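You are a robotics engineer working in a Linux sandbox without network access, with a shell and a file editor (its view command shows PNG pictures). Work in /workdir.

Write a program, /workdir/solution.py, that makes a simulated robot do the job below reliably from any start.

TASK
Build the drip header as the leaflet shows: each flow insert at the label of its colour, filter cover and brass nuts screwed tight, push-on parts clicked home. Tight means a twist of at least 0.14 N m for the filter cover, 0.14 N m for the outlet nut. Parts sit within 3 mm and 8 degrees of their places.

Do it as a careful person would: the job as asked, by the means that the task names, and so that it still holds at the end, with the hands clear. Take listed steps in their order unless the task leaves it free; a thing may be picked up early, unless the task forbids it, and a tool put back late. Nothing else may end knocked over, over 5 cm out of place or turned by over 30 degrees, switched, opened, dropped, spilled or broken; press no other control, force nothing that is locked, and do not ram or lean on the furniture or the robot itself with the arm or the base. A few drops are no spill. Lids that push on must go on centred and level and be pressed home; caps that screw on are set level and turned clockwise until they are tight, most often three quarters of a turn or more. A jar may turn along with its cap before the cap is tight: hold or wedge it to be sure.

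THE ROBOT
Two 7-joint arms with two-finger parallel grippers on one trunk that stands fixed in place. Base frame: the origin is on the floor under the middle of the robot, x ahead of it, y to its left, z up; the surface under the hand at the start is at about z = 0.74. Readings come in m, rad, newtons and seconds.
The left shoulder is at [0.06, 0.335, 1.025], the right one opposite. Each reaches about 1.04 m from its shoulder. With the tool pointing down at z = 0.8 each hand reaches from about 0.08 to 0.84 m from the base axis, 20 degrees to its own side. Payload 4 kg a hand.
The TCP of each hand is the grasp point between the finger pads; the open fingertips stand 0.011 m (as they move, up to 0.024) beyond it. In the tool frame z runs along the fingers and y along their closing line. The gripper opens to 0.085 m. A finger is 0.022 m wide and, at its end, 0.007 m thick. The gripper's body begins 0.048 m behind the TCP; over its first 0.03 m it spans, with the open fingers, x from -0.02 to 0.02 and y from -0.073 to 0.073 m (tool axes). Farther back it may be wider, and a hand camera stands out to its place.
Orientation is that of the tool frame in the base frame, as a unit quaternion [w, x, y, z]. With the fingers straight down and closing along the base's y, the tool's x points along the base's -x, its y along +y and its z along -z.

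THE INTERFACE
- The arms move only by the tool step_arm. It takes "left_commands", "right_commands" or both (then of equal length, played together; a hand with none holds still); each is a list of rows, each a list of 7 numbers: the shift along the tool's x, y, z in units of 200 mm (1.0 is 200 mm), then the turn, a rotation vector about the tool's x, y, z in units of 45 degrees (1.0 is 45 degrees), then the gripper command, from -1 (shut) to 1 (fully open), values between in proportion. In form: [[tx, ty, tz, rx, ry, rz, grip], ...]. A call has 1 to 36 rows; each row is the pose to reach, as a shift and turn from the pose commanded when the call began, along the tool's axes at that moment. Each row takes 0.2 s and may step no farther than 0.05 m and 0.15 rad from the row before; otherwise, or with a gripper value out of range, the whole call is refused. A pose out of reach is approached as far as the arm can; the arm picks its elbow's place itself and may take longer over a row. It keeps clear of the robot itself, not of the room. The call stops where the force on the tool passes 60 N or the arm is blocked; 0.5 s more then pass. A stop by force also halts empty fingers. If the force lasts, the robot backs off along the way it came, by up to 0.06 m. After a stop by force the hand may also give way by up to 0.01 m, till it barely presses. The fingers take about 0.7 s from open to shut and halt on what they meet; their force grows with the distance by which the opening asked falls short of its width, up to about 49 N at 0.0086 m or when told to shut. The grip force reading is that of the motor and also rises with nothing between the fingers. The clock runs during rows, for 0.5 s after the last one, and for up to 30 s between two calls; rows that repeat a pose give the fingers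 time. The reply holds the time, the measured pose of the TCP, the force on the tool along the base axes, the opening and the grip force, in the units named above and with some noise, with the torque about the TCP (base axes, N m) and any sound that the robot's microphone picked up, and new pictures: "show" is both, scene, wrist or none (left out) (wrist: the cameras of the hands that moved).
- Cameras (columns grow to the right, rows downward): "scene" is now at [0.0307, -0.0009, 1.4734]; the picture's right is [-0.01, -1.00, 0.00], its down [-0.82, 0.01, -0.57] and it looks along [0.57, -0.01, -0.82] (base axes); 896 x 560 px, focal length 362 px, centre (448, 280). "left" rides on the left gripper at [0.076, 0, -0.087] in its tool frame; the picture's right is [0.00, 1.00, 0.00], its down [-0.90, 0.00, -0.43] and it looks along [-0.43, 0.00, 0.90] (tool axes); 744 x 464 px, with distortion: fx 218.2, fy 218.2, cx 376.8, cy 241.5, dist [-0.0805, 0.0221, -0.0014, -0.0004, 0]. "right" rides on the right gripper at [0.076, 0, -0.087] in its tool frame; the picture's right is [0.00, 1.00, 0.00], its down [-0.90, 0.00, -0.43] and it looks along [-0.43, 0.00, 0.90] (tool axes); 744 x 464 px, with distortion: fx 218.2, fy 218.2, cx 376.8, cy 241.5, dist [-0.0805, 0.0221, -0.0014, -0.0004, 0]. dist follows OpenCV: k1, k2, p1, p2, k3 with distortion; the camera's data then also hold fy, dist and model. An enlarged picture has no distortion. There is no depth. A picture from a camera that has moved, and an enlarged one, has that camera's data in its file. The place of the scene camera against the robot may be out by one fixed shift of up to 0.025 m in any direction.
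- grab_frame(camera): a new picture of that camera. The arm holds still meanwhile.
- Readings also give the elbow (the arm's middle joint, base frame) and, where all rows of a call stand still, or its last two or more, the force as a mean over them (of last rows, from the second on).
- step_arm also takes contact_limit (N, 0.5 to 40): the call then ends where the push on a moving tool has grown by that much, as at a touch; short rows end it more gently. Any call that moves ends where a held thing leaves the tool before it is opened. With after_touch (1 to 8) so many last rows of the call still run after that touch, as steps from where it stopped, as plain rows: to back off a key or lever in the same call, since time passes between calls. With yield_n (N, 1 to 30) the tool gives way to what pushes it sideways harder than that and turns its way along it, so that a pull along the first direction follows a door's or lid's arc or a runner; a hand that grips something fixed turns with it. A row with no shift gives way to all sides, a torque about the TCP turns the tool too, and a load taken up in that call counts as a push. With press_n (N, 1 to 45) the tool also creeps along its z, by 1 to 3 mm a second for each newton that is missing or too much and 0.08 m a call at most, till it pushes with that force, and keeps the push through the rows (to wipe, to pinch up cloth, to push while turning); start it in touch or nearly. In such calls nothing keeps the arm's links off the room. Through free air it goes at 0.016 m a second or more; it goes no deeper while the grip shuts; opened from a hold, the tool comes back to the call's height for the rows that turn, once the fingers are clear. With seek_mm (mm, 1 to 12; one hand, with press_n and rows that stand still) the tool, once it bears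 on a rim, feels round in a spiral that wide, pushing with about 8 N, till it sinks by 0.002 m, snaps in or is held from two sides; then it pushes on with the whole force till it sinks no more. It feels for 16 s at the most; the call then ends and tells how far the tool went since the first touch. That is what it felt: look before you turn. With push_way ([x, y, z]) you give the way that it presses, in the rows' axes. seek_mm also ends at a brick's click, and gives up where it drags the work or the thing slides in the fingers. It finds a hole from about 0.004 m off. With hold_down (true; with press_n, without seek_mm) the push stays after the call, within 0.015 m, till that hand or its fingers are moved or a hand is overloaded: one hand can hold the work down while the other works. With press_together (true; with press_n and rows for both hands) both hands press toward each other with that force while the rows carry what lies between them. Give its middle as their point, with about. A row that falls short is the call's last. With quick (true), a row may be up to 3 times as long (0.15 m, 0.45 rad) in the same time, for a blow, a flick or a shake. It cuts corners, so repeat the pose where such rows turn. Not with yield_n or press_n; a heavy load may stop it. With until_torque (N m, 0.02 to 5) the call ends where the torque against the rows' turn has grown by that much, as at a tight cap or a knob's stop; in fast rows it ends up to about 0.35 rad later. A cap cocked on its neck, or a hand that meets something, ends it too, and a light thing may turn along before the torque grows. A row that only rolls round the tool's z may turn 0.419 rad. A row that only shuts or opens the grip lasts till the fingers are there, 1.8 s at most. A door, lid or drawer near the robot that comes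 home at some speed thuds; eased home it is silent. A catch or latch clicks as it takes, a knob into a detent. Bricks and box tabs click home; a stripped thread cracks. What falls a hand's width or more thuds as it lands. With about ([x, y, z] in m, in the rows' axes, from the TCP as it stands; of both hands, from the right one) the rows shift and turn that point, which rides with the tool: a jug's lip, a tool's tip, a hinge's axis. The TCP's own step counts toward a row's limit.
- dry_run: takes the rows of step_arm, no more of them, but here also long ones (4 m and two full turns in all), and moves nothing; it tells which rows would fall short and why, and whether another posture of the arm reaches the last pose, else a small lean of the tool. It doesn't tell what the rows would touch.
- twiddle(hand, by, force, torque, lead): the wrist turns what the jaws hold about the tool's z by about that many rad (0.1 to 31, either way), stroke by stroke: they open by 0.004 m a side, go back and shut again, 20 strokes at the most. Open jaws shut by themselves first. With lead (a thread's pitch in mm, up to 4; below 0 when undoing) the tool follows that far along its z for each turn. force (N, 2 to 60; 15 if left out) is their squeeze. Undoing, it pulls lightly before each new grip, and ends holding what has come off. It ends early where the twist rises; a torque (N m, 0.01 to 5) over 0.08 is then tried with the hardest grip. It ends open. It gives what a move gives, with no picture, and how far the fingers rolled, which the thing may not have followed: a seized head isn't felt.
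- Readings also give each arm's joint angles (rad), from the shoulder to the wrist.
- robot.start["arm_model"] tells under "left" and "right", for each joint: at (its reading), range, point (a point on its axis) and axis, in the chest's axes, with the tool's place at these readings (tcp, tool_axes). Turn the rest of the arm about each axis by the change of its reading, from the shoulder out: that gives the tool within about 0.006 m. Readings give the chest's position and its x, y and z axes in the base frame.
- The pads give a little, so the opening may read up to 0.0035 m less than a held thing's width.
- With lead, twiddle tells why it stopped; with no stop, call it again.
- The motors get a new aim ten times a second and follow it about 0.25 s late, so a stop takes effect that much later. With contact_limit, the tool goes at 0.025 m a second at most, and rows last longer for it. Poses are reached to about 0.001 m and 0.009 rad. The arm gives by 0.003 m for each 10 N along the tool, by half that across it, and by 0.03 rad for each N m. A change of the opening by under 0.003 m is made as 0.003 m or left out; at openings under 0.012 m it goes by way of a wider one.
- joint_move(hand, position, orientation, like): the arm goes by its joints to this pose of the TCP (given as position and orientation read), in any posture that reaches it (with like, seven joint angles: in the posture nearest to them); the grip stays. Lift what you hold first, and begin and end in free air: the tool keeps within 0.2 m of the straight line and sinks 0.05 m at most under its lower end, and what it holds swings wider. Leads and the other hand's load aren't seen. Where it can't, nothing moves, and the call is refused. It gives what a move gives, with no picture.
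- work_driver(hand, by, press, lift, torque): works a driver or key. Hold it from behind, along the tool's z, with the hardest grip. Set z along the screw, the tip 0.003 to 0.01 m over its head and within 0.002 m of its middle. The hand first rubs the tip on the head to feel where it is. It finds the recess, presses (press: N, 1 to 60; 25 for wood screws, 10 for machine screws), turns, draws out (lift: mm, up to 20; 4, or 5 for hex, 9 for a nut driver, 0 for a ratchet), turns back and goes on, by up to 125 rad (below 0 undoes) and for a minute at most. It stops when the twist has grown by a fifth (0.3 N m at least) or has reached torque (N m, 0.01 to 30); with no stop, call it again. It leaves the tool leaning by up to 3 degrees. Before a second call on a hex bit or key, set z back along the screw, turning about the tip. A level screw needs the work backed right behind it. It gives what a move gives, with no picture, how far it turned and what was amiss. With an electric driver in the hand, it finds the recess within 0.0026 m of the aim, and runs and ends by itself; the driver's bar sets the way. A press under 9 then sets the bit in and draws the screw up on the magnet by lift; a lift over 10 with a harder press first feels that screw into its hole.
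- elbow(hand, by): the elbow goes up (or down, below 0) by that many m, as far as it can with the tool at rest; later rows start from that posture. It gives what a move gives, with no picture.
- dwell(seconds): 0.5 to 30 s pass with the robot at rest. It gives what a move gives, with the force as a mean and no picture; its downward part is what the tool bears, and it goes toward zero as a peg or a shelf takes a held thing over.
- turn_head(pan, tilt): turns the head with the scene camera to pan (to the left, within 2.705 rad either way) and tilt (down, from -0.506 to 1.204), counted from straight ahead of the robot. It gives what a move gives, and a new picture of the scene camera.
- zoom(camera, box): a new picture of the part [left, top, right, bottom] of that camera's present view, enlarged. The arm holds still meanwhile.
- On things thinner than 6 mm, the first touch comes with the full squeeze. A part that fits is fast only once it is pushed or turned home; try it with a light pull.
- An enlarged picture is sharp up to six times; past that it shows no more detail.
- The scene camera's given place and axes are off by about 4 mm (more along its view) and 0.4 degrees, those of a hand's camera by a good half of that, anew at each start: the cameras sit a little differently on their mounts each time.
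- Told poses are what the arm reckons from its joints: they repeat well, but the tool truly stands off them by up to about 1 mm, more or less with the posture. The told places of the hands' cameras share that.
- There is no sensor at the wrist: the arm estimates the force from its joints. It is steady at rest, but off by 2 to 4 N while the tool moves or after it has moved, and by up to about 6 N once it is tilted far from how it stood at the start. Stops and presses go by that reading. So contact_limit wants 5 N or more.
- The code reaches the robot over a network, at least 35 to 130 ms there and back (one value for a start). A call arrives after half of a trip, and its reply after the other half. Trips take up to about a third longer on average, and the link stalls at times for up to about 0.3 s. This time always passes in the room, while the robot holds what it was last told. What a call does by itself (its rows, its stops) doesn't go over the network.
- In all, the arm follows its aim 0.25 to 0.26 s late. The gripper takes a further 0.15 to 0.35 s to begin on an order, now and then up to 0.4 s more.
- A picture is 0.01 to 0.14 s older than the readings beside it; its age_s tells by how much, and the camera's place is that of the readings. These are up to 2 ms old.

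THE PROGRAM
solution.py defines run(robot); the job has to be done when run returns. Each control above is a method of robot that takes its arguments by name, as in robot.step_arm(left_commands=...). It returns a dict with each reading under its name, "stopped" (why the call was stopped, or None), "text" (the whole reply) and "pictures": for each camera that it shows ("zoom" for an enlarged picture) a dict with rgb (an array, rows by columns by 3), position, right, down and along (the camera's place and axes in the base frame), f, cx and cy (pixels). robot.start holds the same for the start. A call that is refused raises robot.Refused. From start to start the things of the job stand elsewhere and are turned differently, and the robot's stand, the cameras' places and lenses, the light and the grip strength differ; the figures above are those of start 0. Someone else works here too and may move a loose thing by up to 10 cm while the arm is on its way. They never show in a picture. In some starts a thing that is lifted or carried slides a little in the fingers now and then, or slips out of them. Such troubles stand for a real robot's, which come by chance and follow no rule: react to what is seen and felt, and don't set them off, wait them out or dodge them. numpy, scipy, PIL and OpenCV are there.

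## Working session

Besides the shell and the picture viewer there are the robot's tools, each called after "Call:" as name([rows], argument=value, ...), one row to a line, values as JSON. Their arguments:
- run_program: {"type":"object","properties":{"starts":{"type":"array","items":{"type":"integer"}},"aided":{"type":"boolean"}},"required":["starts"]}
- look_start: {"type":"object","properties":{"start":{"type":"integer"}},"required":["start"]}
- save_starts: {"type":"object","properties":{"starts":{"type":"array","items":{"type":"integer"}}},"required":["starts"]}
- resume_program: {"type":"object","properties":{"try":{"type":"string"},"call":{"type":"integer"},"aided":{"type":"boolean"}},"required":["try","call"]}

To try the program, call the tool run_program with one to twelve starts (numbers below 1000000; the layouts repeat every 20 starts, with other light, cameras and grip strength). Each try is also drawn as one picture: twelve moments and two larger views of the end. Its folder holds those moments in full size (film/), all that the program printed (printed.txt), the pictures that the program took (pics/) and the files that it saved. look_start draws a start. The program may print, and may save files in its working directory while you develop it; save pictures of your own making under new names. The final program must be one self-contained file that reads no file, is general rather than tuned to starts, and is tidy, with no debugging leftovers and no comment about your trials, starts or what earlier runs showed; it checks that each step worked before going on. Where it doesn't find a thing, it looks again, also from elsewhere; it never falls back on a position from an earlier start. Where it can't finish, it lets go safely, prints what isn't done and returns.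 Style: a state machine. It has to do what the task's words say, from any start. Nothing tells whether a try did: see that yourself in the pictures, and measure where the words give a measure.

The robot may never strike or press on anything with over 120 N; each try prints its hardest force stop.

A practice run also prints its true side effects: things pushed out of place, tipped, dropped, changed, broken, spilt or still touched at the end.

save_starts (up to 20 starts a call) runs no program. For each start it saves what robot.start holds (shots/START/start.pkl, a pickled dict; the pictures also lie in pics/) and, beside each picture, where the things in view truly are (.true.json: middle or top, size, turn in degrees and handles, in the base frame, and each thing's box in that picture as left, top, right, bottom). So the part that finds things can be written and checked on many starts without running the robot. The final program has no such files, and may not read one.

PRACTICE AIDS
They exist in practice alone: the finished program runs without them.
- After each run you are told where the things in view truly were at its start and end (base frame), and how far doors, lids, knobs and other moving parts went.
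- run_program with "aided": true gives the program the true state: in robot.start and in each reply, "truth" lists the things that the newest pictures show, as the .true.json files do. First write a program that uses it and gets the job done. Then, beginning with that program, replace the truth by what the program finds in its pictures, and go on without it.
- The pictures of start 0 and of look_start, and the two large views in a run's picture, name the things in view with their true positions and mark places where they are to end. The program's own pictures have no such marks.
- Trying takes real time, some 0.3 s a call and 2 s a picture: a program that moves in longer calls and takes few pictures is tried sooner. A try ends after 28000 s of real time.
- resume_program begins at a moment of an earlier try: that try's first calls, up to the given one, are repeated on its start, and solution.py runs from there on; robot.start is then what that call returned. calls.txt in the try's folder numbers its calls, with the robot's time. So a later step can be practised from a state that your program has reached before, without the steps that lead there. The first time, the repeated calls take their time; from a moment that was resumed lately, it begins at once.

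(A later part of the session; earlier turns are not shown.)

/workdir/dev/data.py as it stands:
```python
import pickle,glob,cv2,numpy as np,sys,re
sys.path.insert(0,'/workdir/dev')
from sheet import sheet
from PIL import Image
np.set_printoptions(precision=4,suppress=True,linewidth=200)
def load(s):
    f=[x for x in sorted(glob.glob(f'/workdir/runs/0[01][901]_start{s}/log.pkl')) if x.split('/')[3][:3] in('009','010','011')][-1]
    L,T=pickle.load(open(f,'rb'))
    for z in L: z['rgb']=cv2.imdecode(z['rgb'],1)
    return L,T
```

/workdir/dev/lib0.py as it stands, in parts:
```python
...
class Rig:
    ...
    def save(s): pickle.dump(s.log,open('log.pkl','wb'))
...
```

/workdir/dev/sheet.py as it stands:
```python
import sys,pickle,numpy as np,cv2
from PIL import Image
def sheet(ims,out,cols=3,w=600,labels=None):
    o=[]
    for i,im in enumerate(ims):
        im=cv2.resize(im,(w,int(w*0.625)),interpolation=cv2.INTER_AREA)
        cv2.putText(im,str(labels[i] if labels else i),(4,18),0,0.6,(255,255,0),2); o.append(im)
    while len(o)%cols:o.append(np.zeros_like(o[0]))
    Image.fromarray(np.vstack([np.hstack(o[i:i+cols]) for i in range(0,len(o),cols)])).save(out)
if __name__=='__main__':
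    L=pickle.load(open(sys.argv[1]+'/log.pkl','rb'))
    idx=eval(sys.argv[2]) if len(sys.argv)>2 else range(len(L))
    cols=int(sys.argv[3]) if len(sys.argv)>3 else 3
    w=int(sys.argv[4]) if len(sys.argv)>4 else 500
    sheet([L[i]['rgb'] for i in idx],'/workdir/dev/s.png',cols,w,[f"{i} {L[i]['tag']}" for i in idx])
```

View /workdir/dev/s1.png

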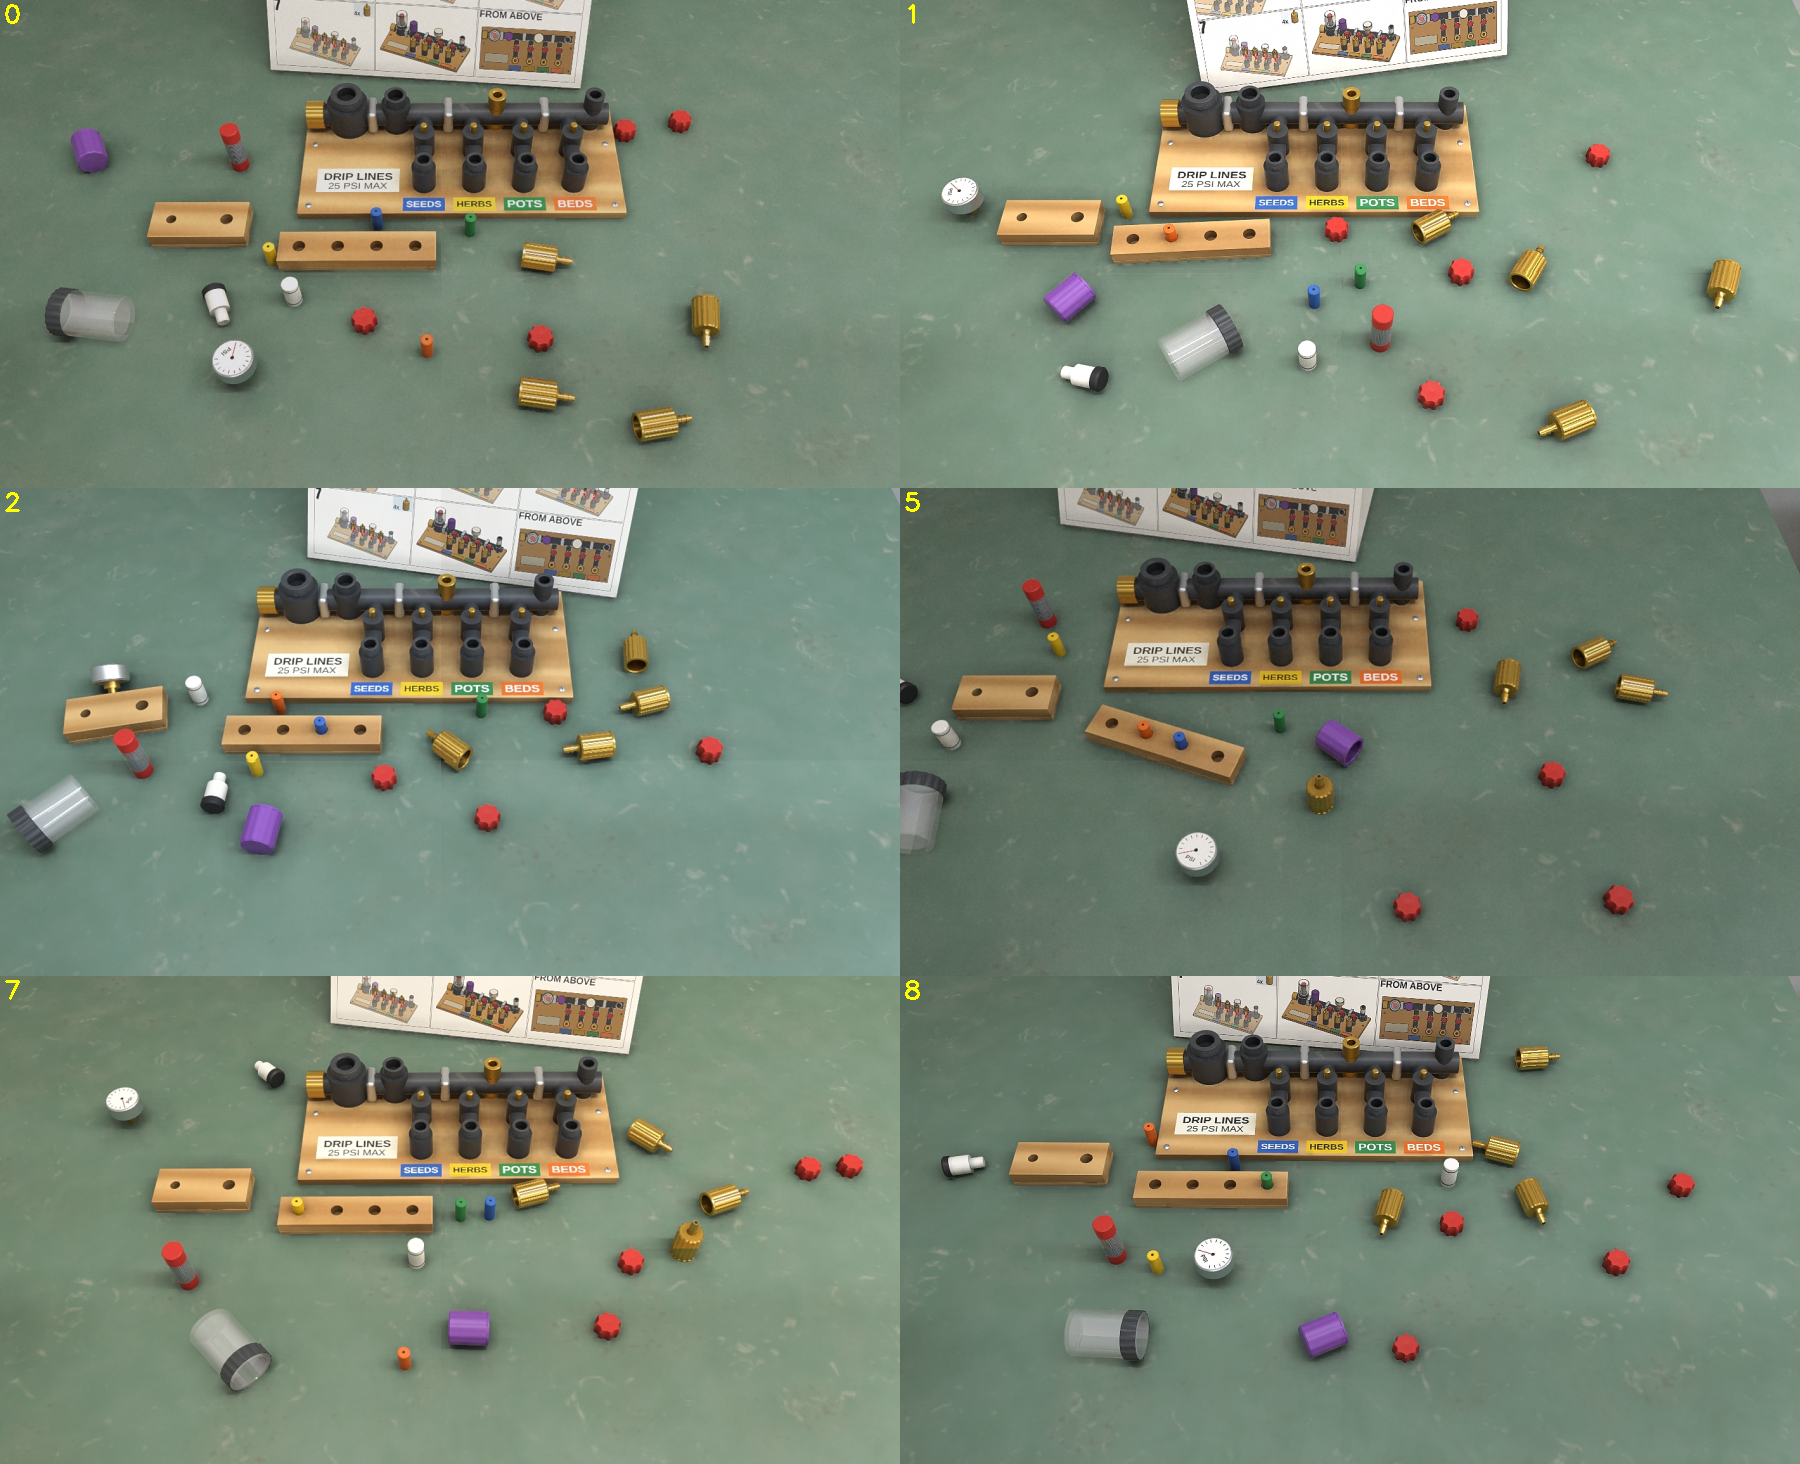

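View /workdir/dev/s2.png

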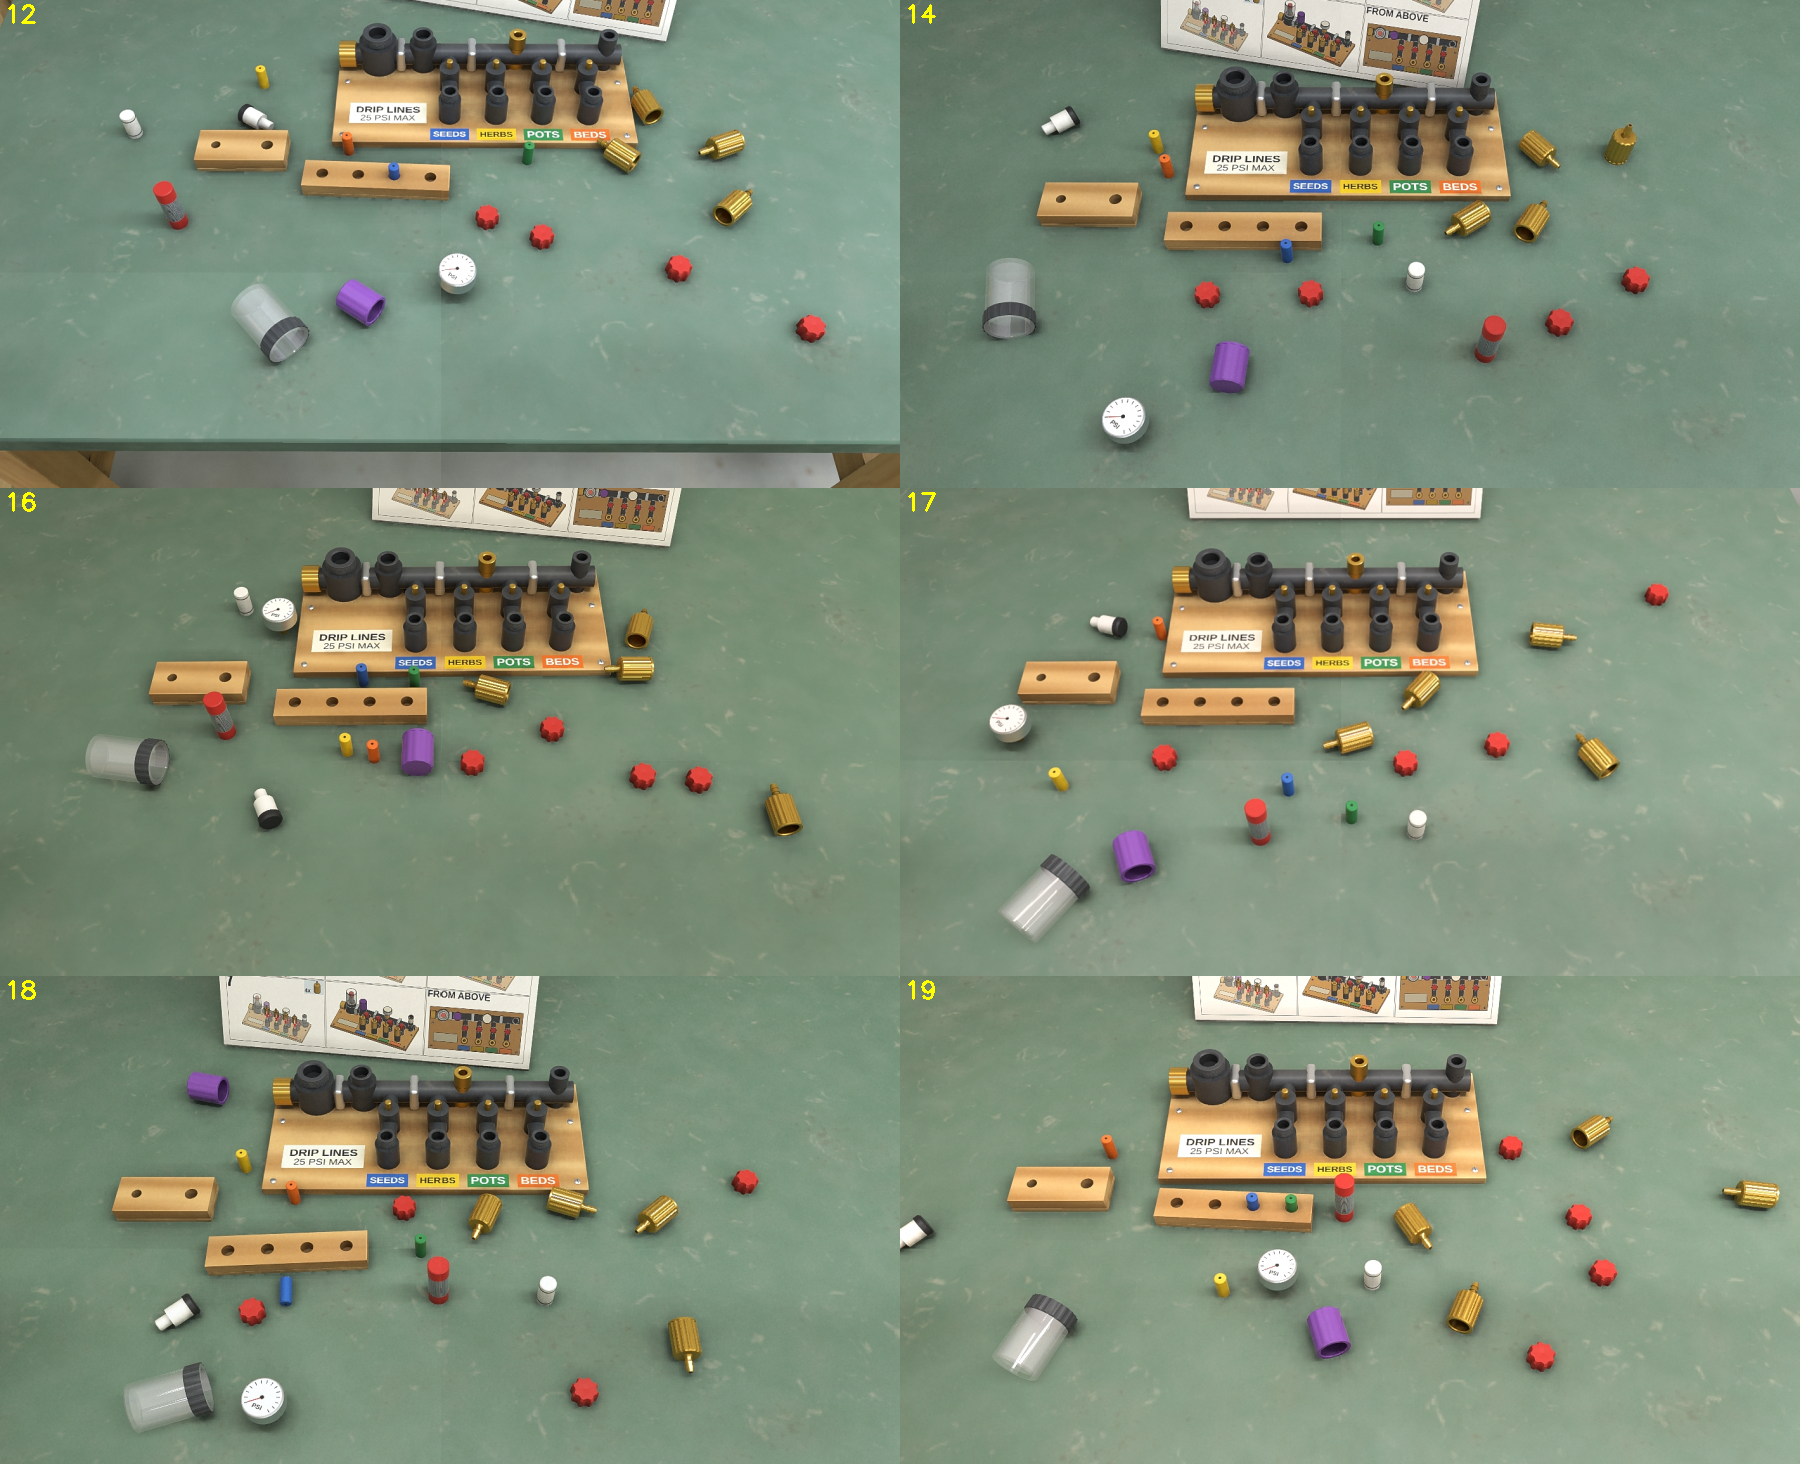

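```bash
cd /workdir; python -c "
import sys; sys.path.insert(0,'dev')
from data import *
L,T=load(2)
I=[i for i,z in enumerate(L) if z['hand']!='scene']
I=[I[0],I[2]]+[i for i in I if L[i]['tag']!='board'][:18]
sheet([L[i]['rgb'] for i in I],'dev/s.png',4,480,[str(i)+L[i]['tag'] for i in I])
"
```

```text
(no output)
```

View /workdir/dev/s.png

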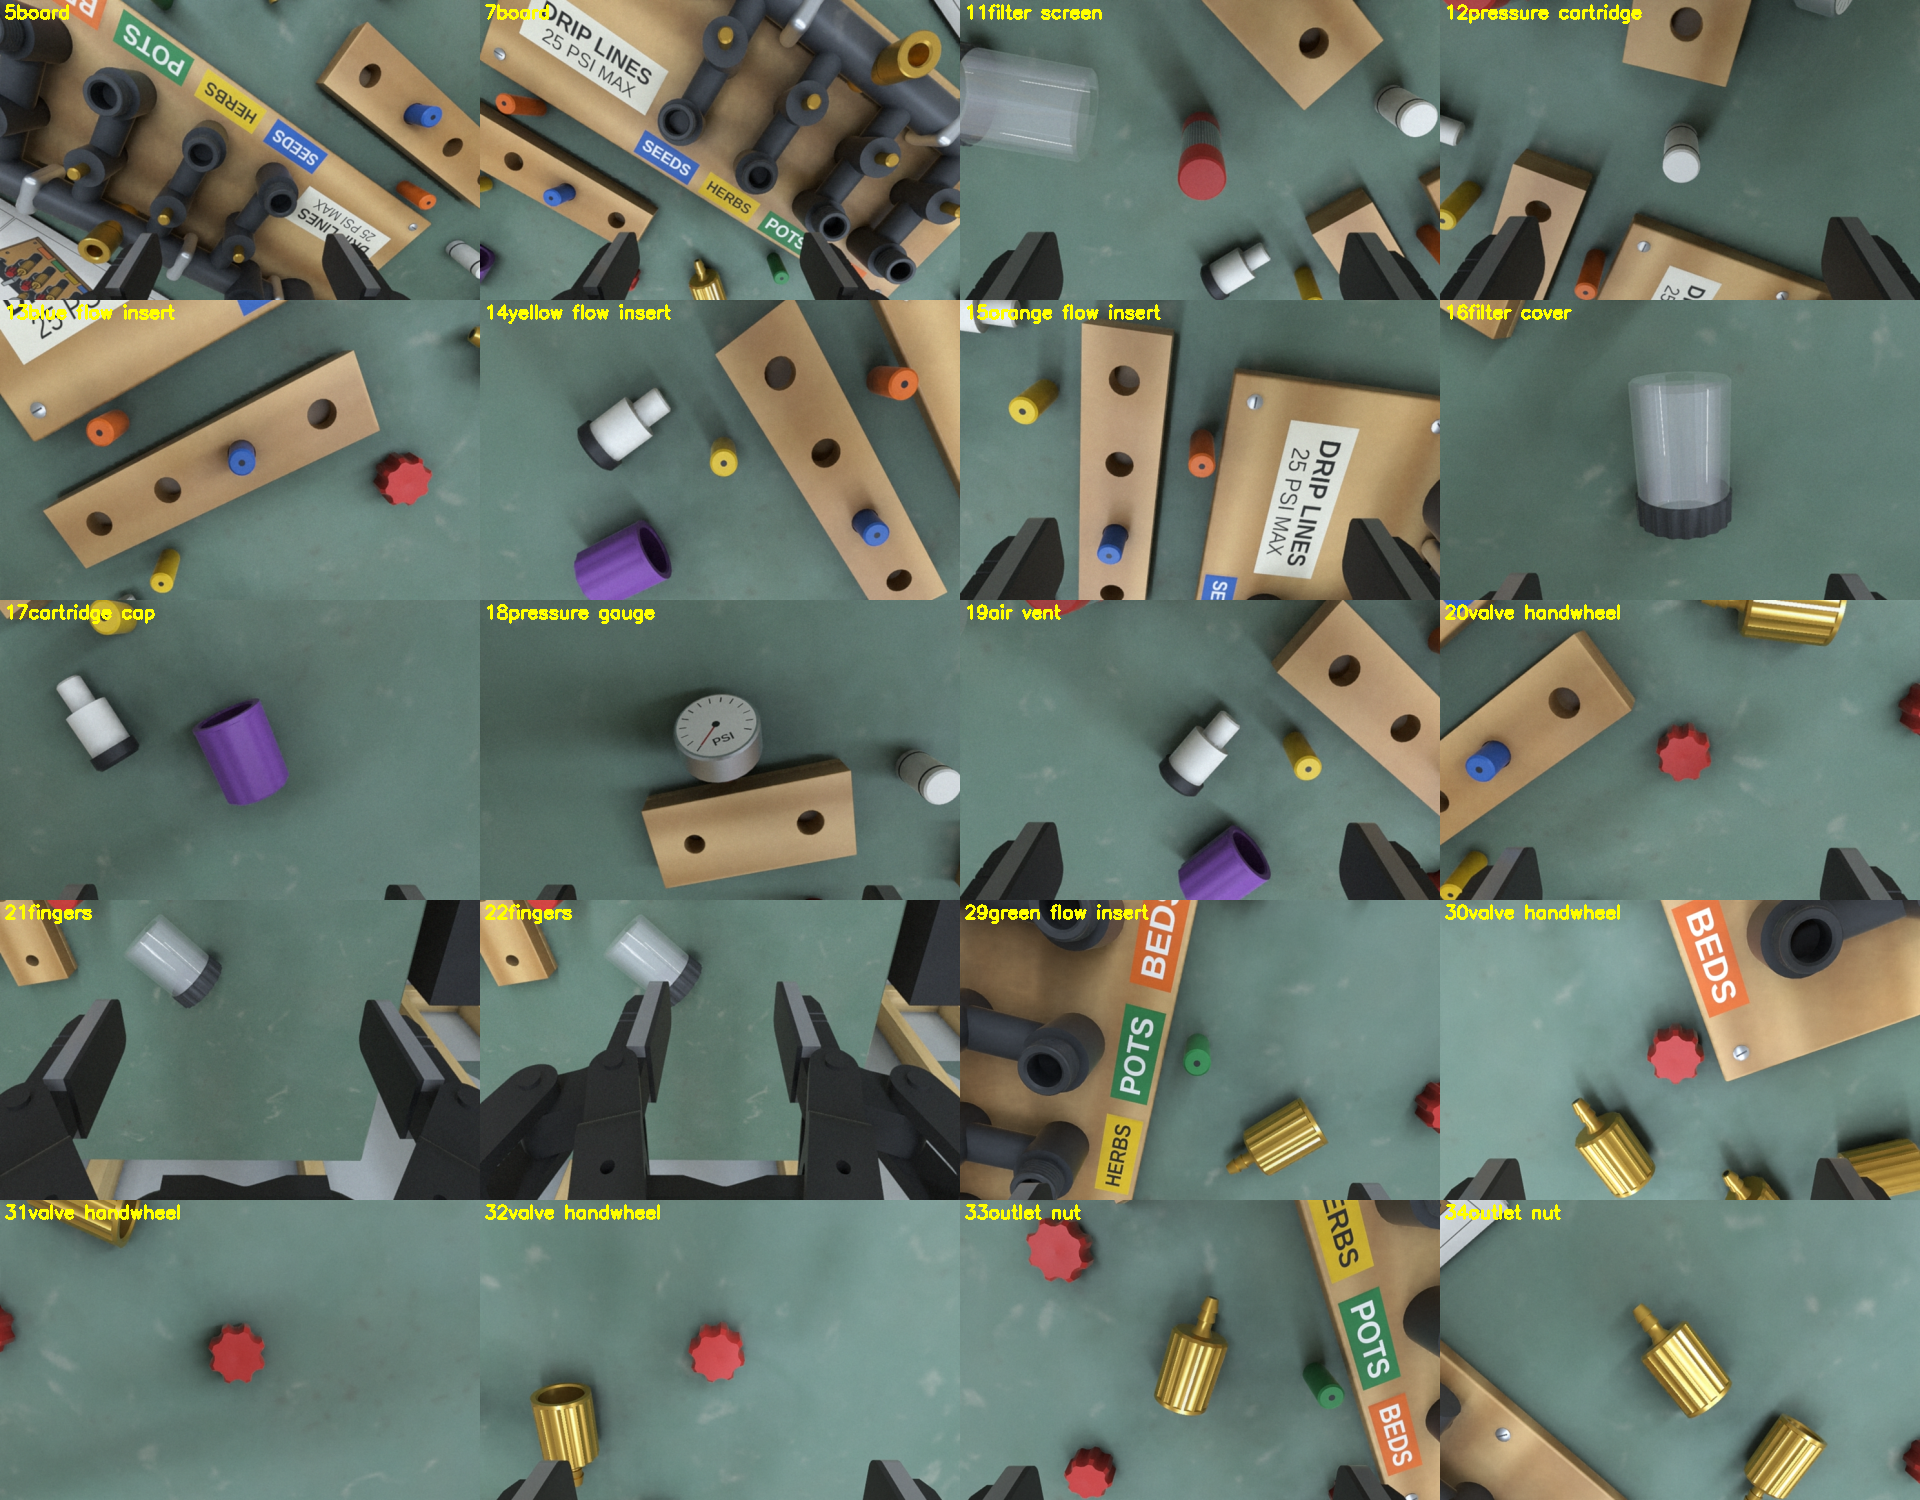

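```bash
cd /workdir; python -c "
import sys; sys.path.insert(0,'dev')
from data import *
names=['filter screen','pressure cartridge','cartridge cap','filter cover','pressure gauge','air vent','valve handwheel','outlet nut','orange flow insert','blue flow insert']
out={n:[] for n in names}
for s in (0,4,7,12,18,19):
    L,T=load(s)
    for n in names:
        z=[z for z in L if z['tag']==n]
        if not z: out[n].append(np.zeros((190,190,3),np.uint8)); continue
        z=z[0];d=z['P']-z['position'];zz=d@z['along'];u=z['cx']+z['f']*(d@z['right'])/zz;v=z['cy']+z['f']*(d@z['down'])/zz
        h={'filter cover':150,'filter screen':110,'outlet nut':110,'pressure gauge':100,'cartridge cap':100,'air vent':95}.get(n,65)
        c=cv2.getRectSubPix(z['rgb'],(2*h,2*h),(u,v)); out[n].append(cv2.resize(c,(190,190),interpolation=cv2.INTER_CUBIC))
Image.fromarray(np.hstack([np.vstack(out[n]) for n in names])).save('dev/s.png')
L=pickle.load(open('runs/005_start0/log.pkl','rb'))
print([(i,z['tag']) for i,z in enumerate(L)])
"
```

```text
[(0, 'hdr 0 0'), (1, 'hdr 0 0'), (2, 'hdr 0 -25'), (3, 'hdr 0 -25'), (4, 'hdr 45 0'), (5, 'hdr 45 0'), (6, 'hdr 90 0'), (7, 'hdr 90 0'), (8, 'hdr 135 0'), (9, 'hdr 135 0'), (10, 'screen'), (11, 'cap'), (12, 'cover'), (13, 'cover'), (14, 'vent'), (15, 'vent'), (16, 'gauge'), (17, 'gauge'), (18, 'cart'), (19, 'cart'), (20, 'wheel'), (21, 'wheel'), (22, 'ins'), (23, 'ins'), (24, 'hdr 0 0'), (25, 'hdr 0 0'), (26, 'hdr 0 -25'), (27, 'hdr 0 -25'), (28, 'hdr -45 0'), (29, 'hdr -45 0'), (30, 'hdr -90 0'), (31, 'hdr -90 0'), (32, 'hdr -135 0'), (33, 'hdr -135 0'), (34, 'nut'), (35, 'nut'), (36, 'nut'), (37, 'nut'), (38, 'nut'), (39, 'nut'), (40, 'grip'), (41, 'grip')]
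```

View /workdir/dev/s.png

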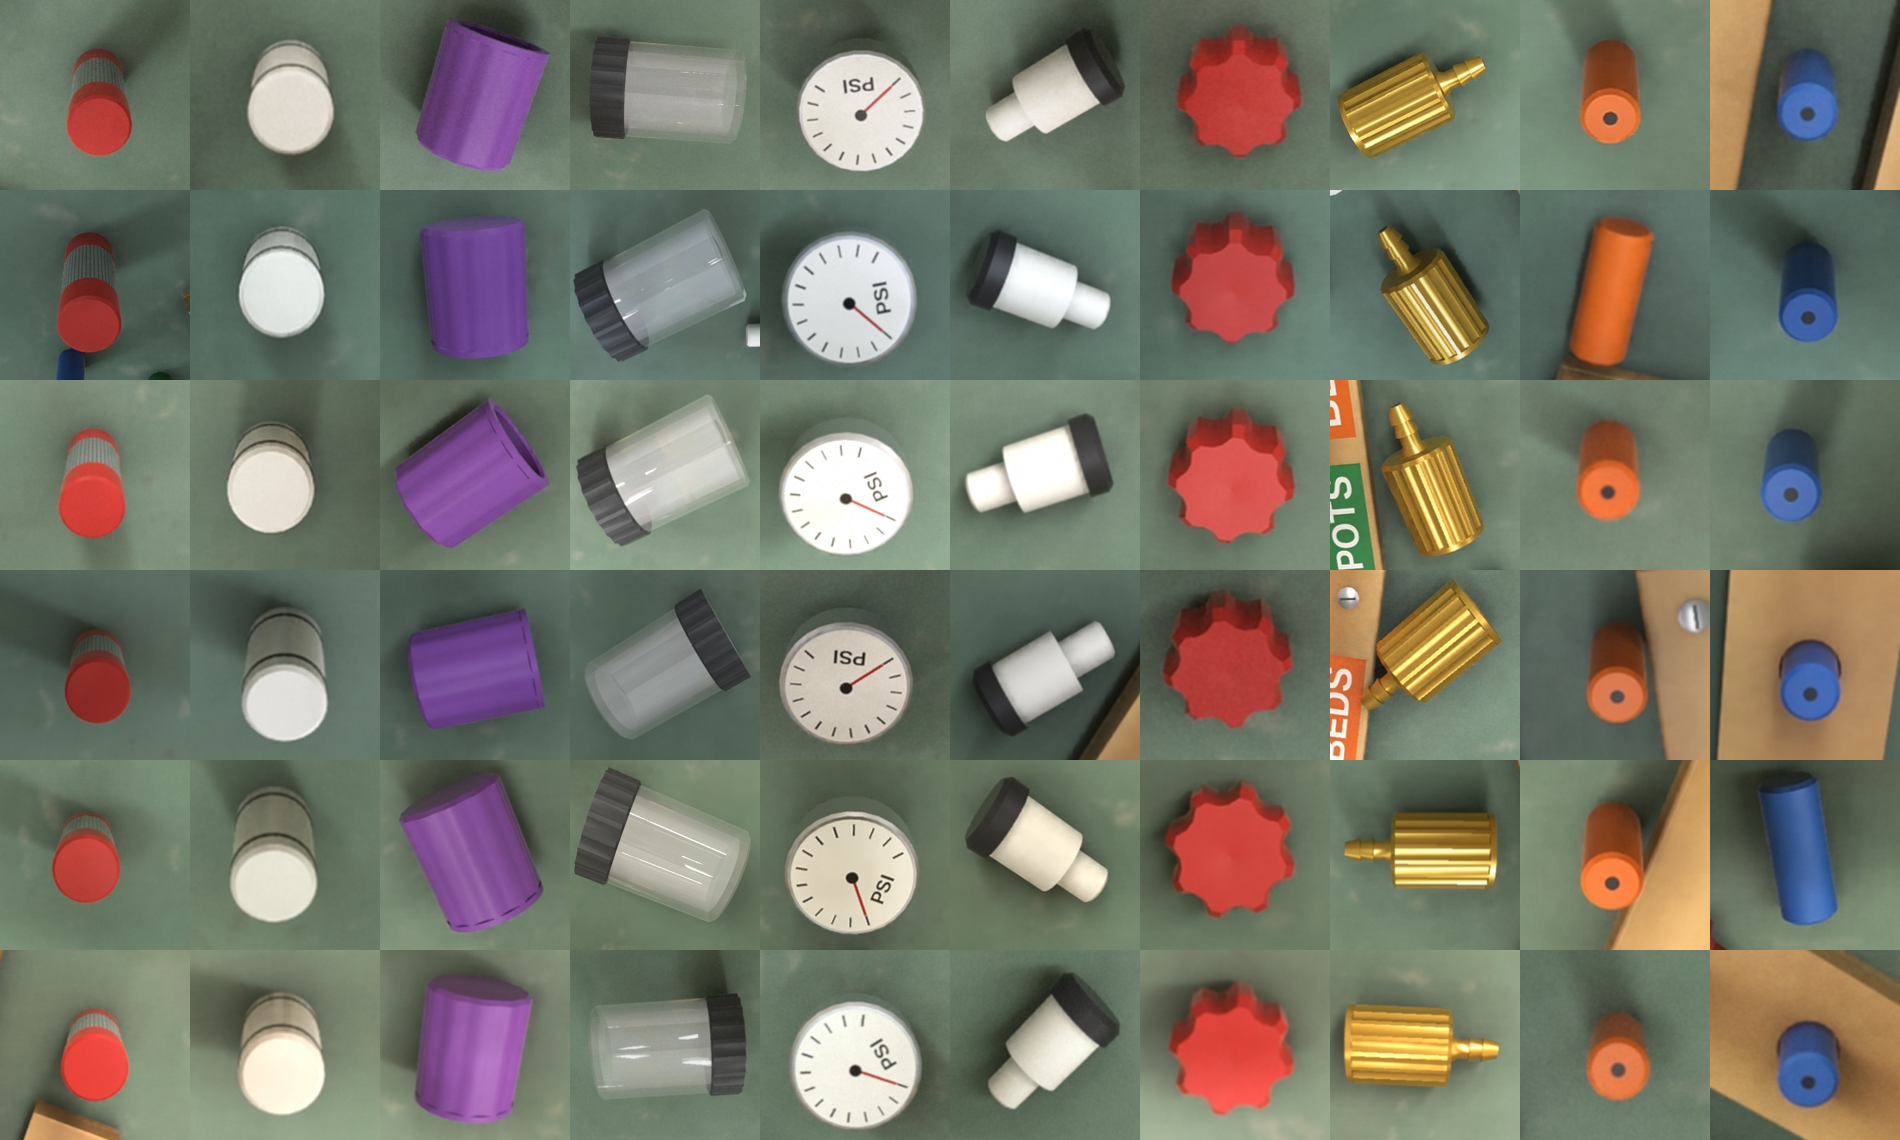

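```bash
cd /workdir; python -c "
import sys; sys.path.insert(0,'dev')
from data import *
L=pickle.load(open('runs/005_start0/log.pkl','rb'))
ims=[L[i]['rgb'] for i in (3,7,27,31)]
M=pickle.load(open('runs/006_start0/log.pkl','rb'));print([(i,z['tag']) for i,z in enumerate(M)])
M2=pickle.load(open('runs/007_start0/log.pkl','rb'));print([(i,z['tag']) for i,z in enumerate(M2)])
M3=pickle.load(open('runs/008_start0/log.pkl','rb'));print([(i,z['tag']) for i,z in enumerate(M3)])
ims=[(255*(i/255.)**0.7).astype(np.uint8) for i in ims]
sheet(ims,'dev/s.png',2,900)
"
```

```text
[(0, 'pre'), (1, 'held'), (2, 'hover'), (3, 'in'), (4, 'done'), (5, 'pre'), (6, 'held'), (7, 'hover'), (8, 'in'), (9, 'done'), (10, 'pre'), (11, 'held'), (12, 'hover'), (13, 'in'), (14, 'done'), (15, 'pre'), (16, 'held'), (17, 'hover'), (18, 'in'), (19, 'done')]
[(0, 'side'), (1, 'front'), (2, 'lying'), (3, 'up'), (4, 'stood'), (5, 'pre'), (6, 'held'), (7, 'hover'), (8, 'on'), (9, 'tw'), (10, 'tw'), (11, 'tw'), (12, 'done')]
[(0, 'side'), (1, 'front'), (2, 'lying'), (3, 'up'), (4, 'stood'), (5, 'pre'), (6, 'held'), (7, 'hover'), (8, 'on'), (9, 'tw'), (10, 'tw'), (11, 'lying'), (12, 'up'), (13, 'stood'), (14, 'pre'), (15, 'held'), (16, 'hover'), (17, 'on')]
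```

View /workdir/dev/s.png

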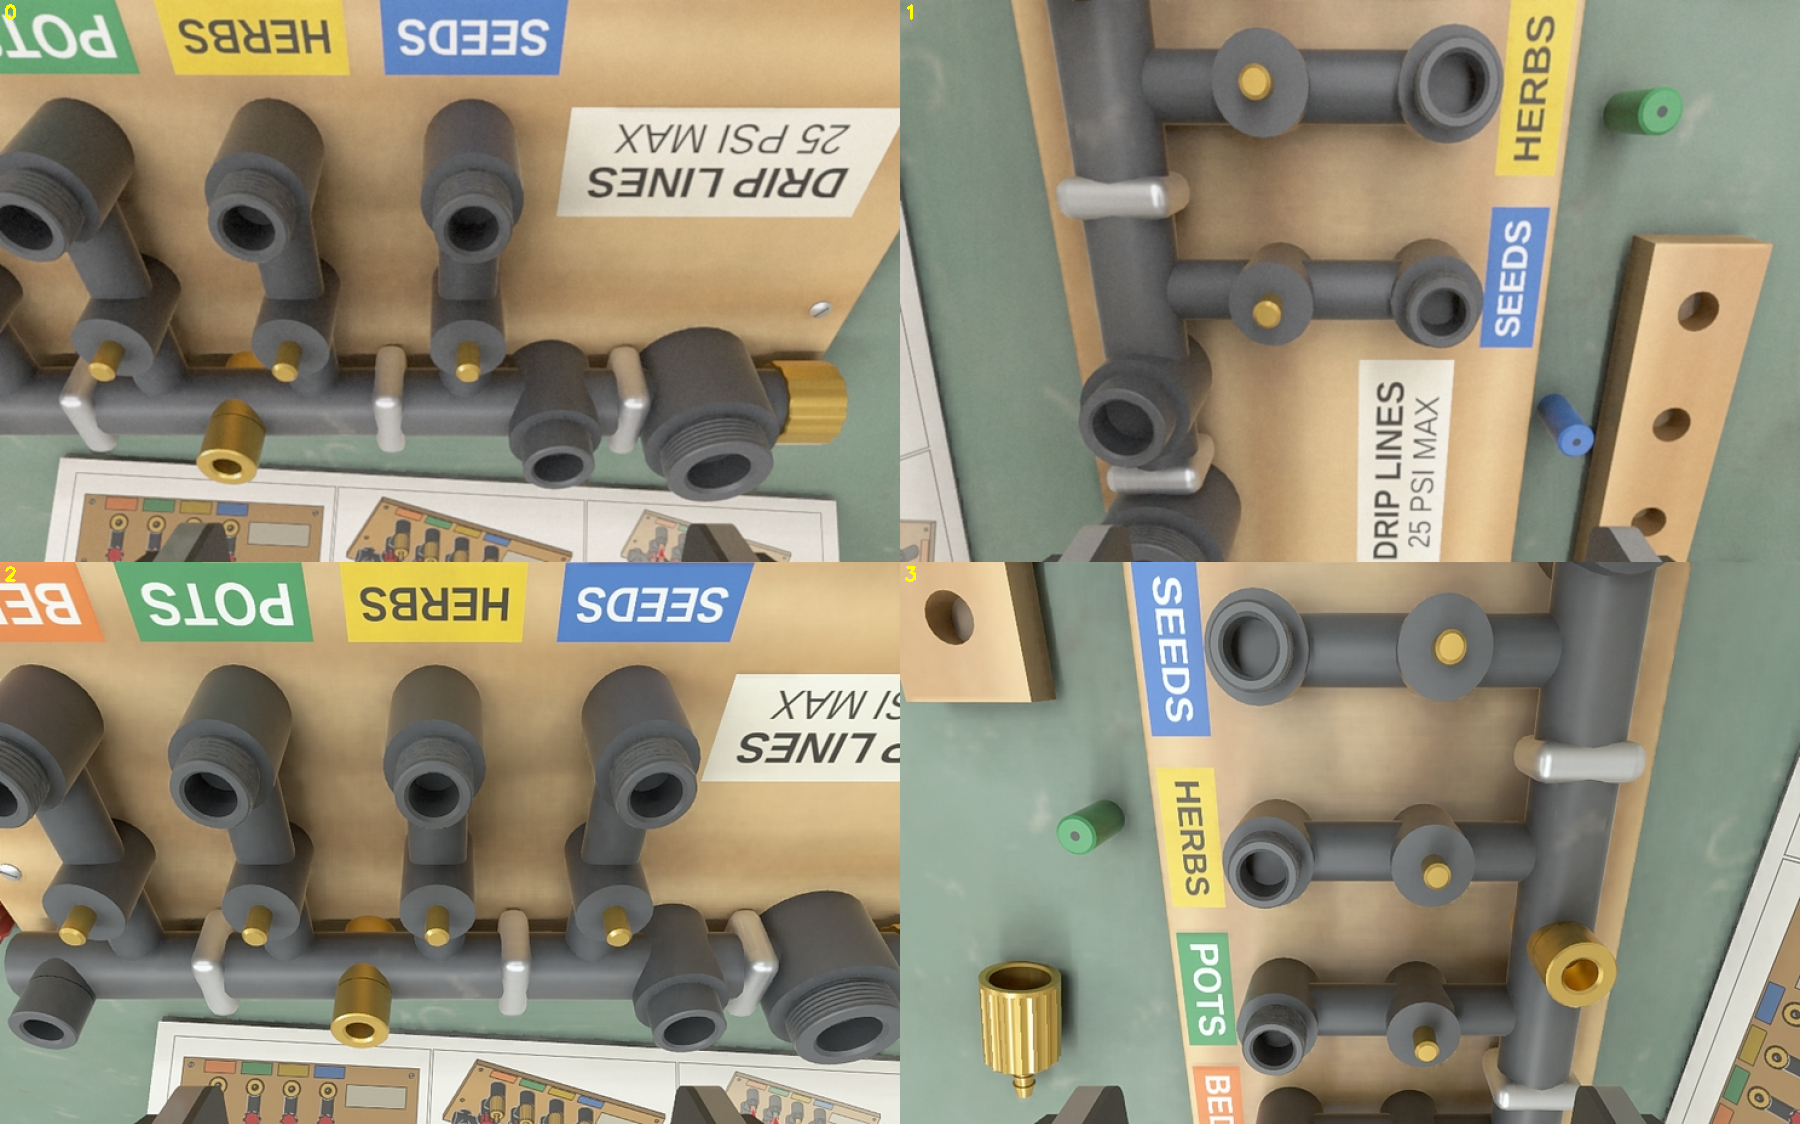

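```bash
cd /workdir; python -c "
import sys; sys.path.insert(0,'dev')
from data import *
M=pickle.load(open('runs/006_start0/log.pkl','rb'))
M2=pickle.load(open('runs/007_start0/log.pkl','rb'))
M3=pickle.load(open('runs/008_start0/log.pkl','rb'))
Z=[M[2],M[7],M[12],M[17],M2[3],M2[7],M3[3],M3[7],M3[16]]
sheet([z['rgb'] for z in Z],'dev/s.png',3,600)
print([z['tcp'] for z in Z])
"
```

```text
[array([0.7228, 0.1195, 0.8847]), array([0.7219, 0.0588, 0.8605]), array([ 0.6246, -0.0359,  0.8541]), array([0.6762, 0.0249, 0.8386]), array([ 0.4891, -0.1966,  0.7862]), array([ 0.6248, -0.0941,  0.8501]), array([0.4561, 0.4222, 0.7979]), array([0.7221, 0.1198, 0.8852]), array([0.7228, 0.0594, 0.8615])]
```

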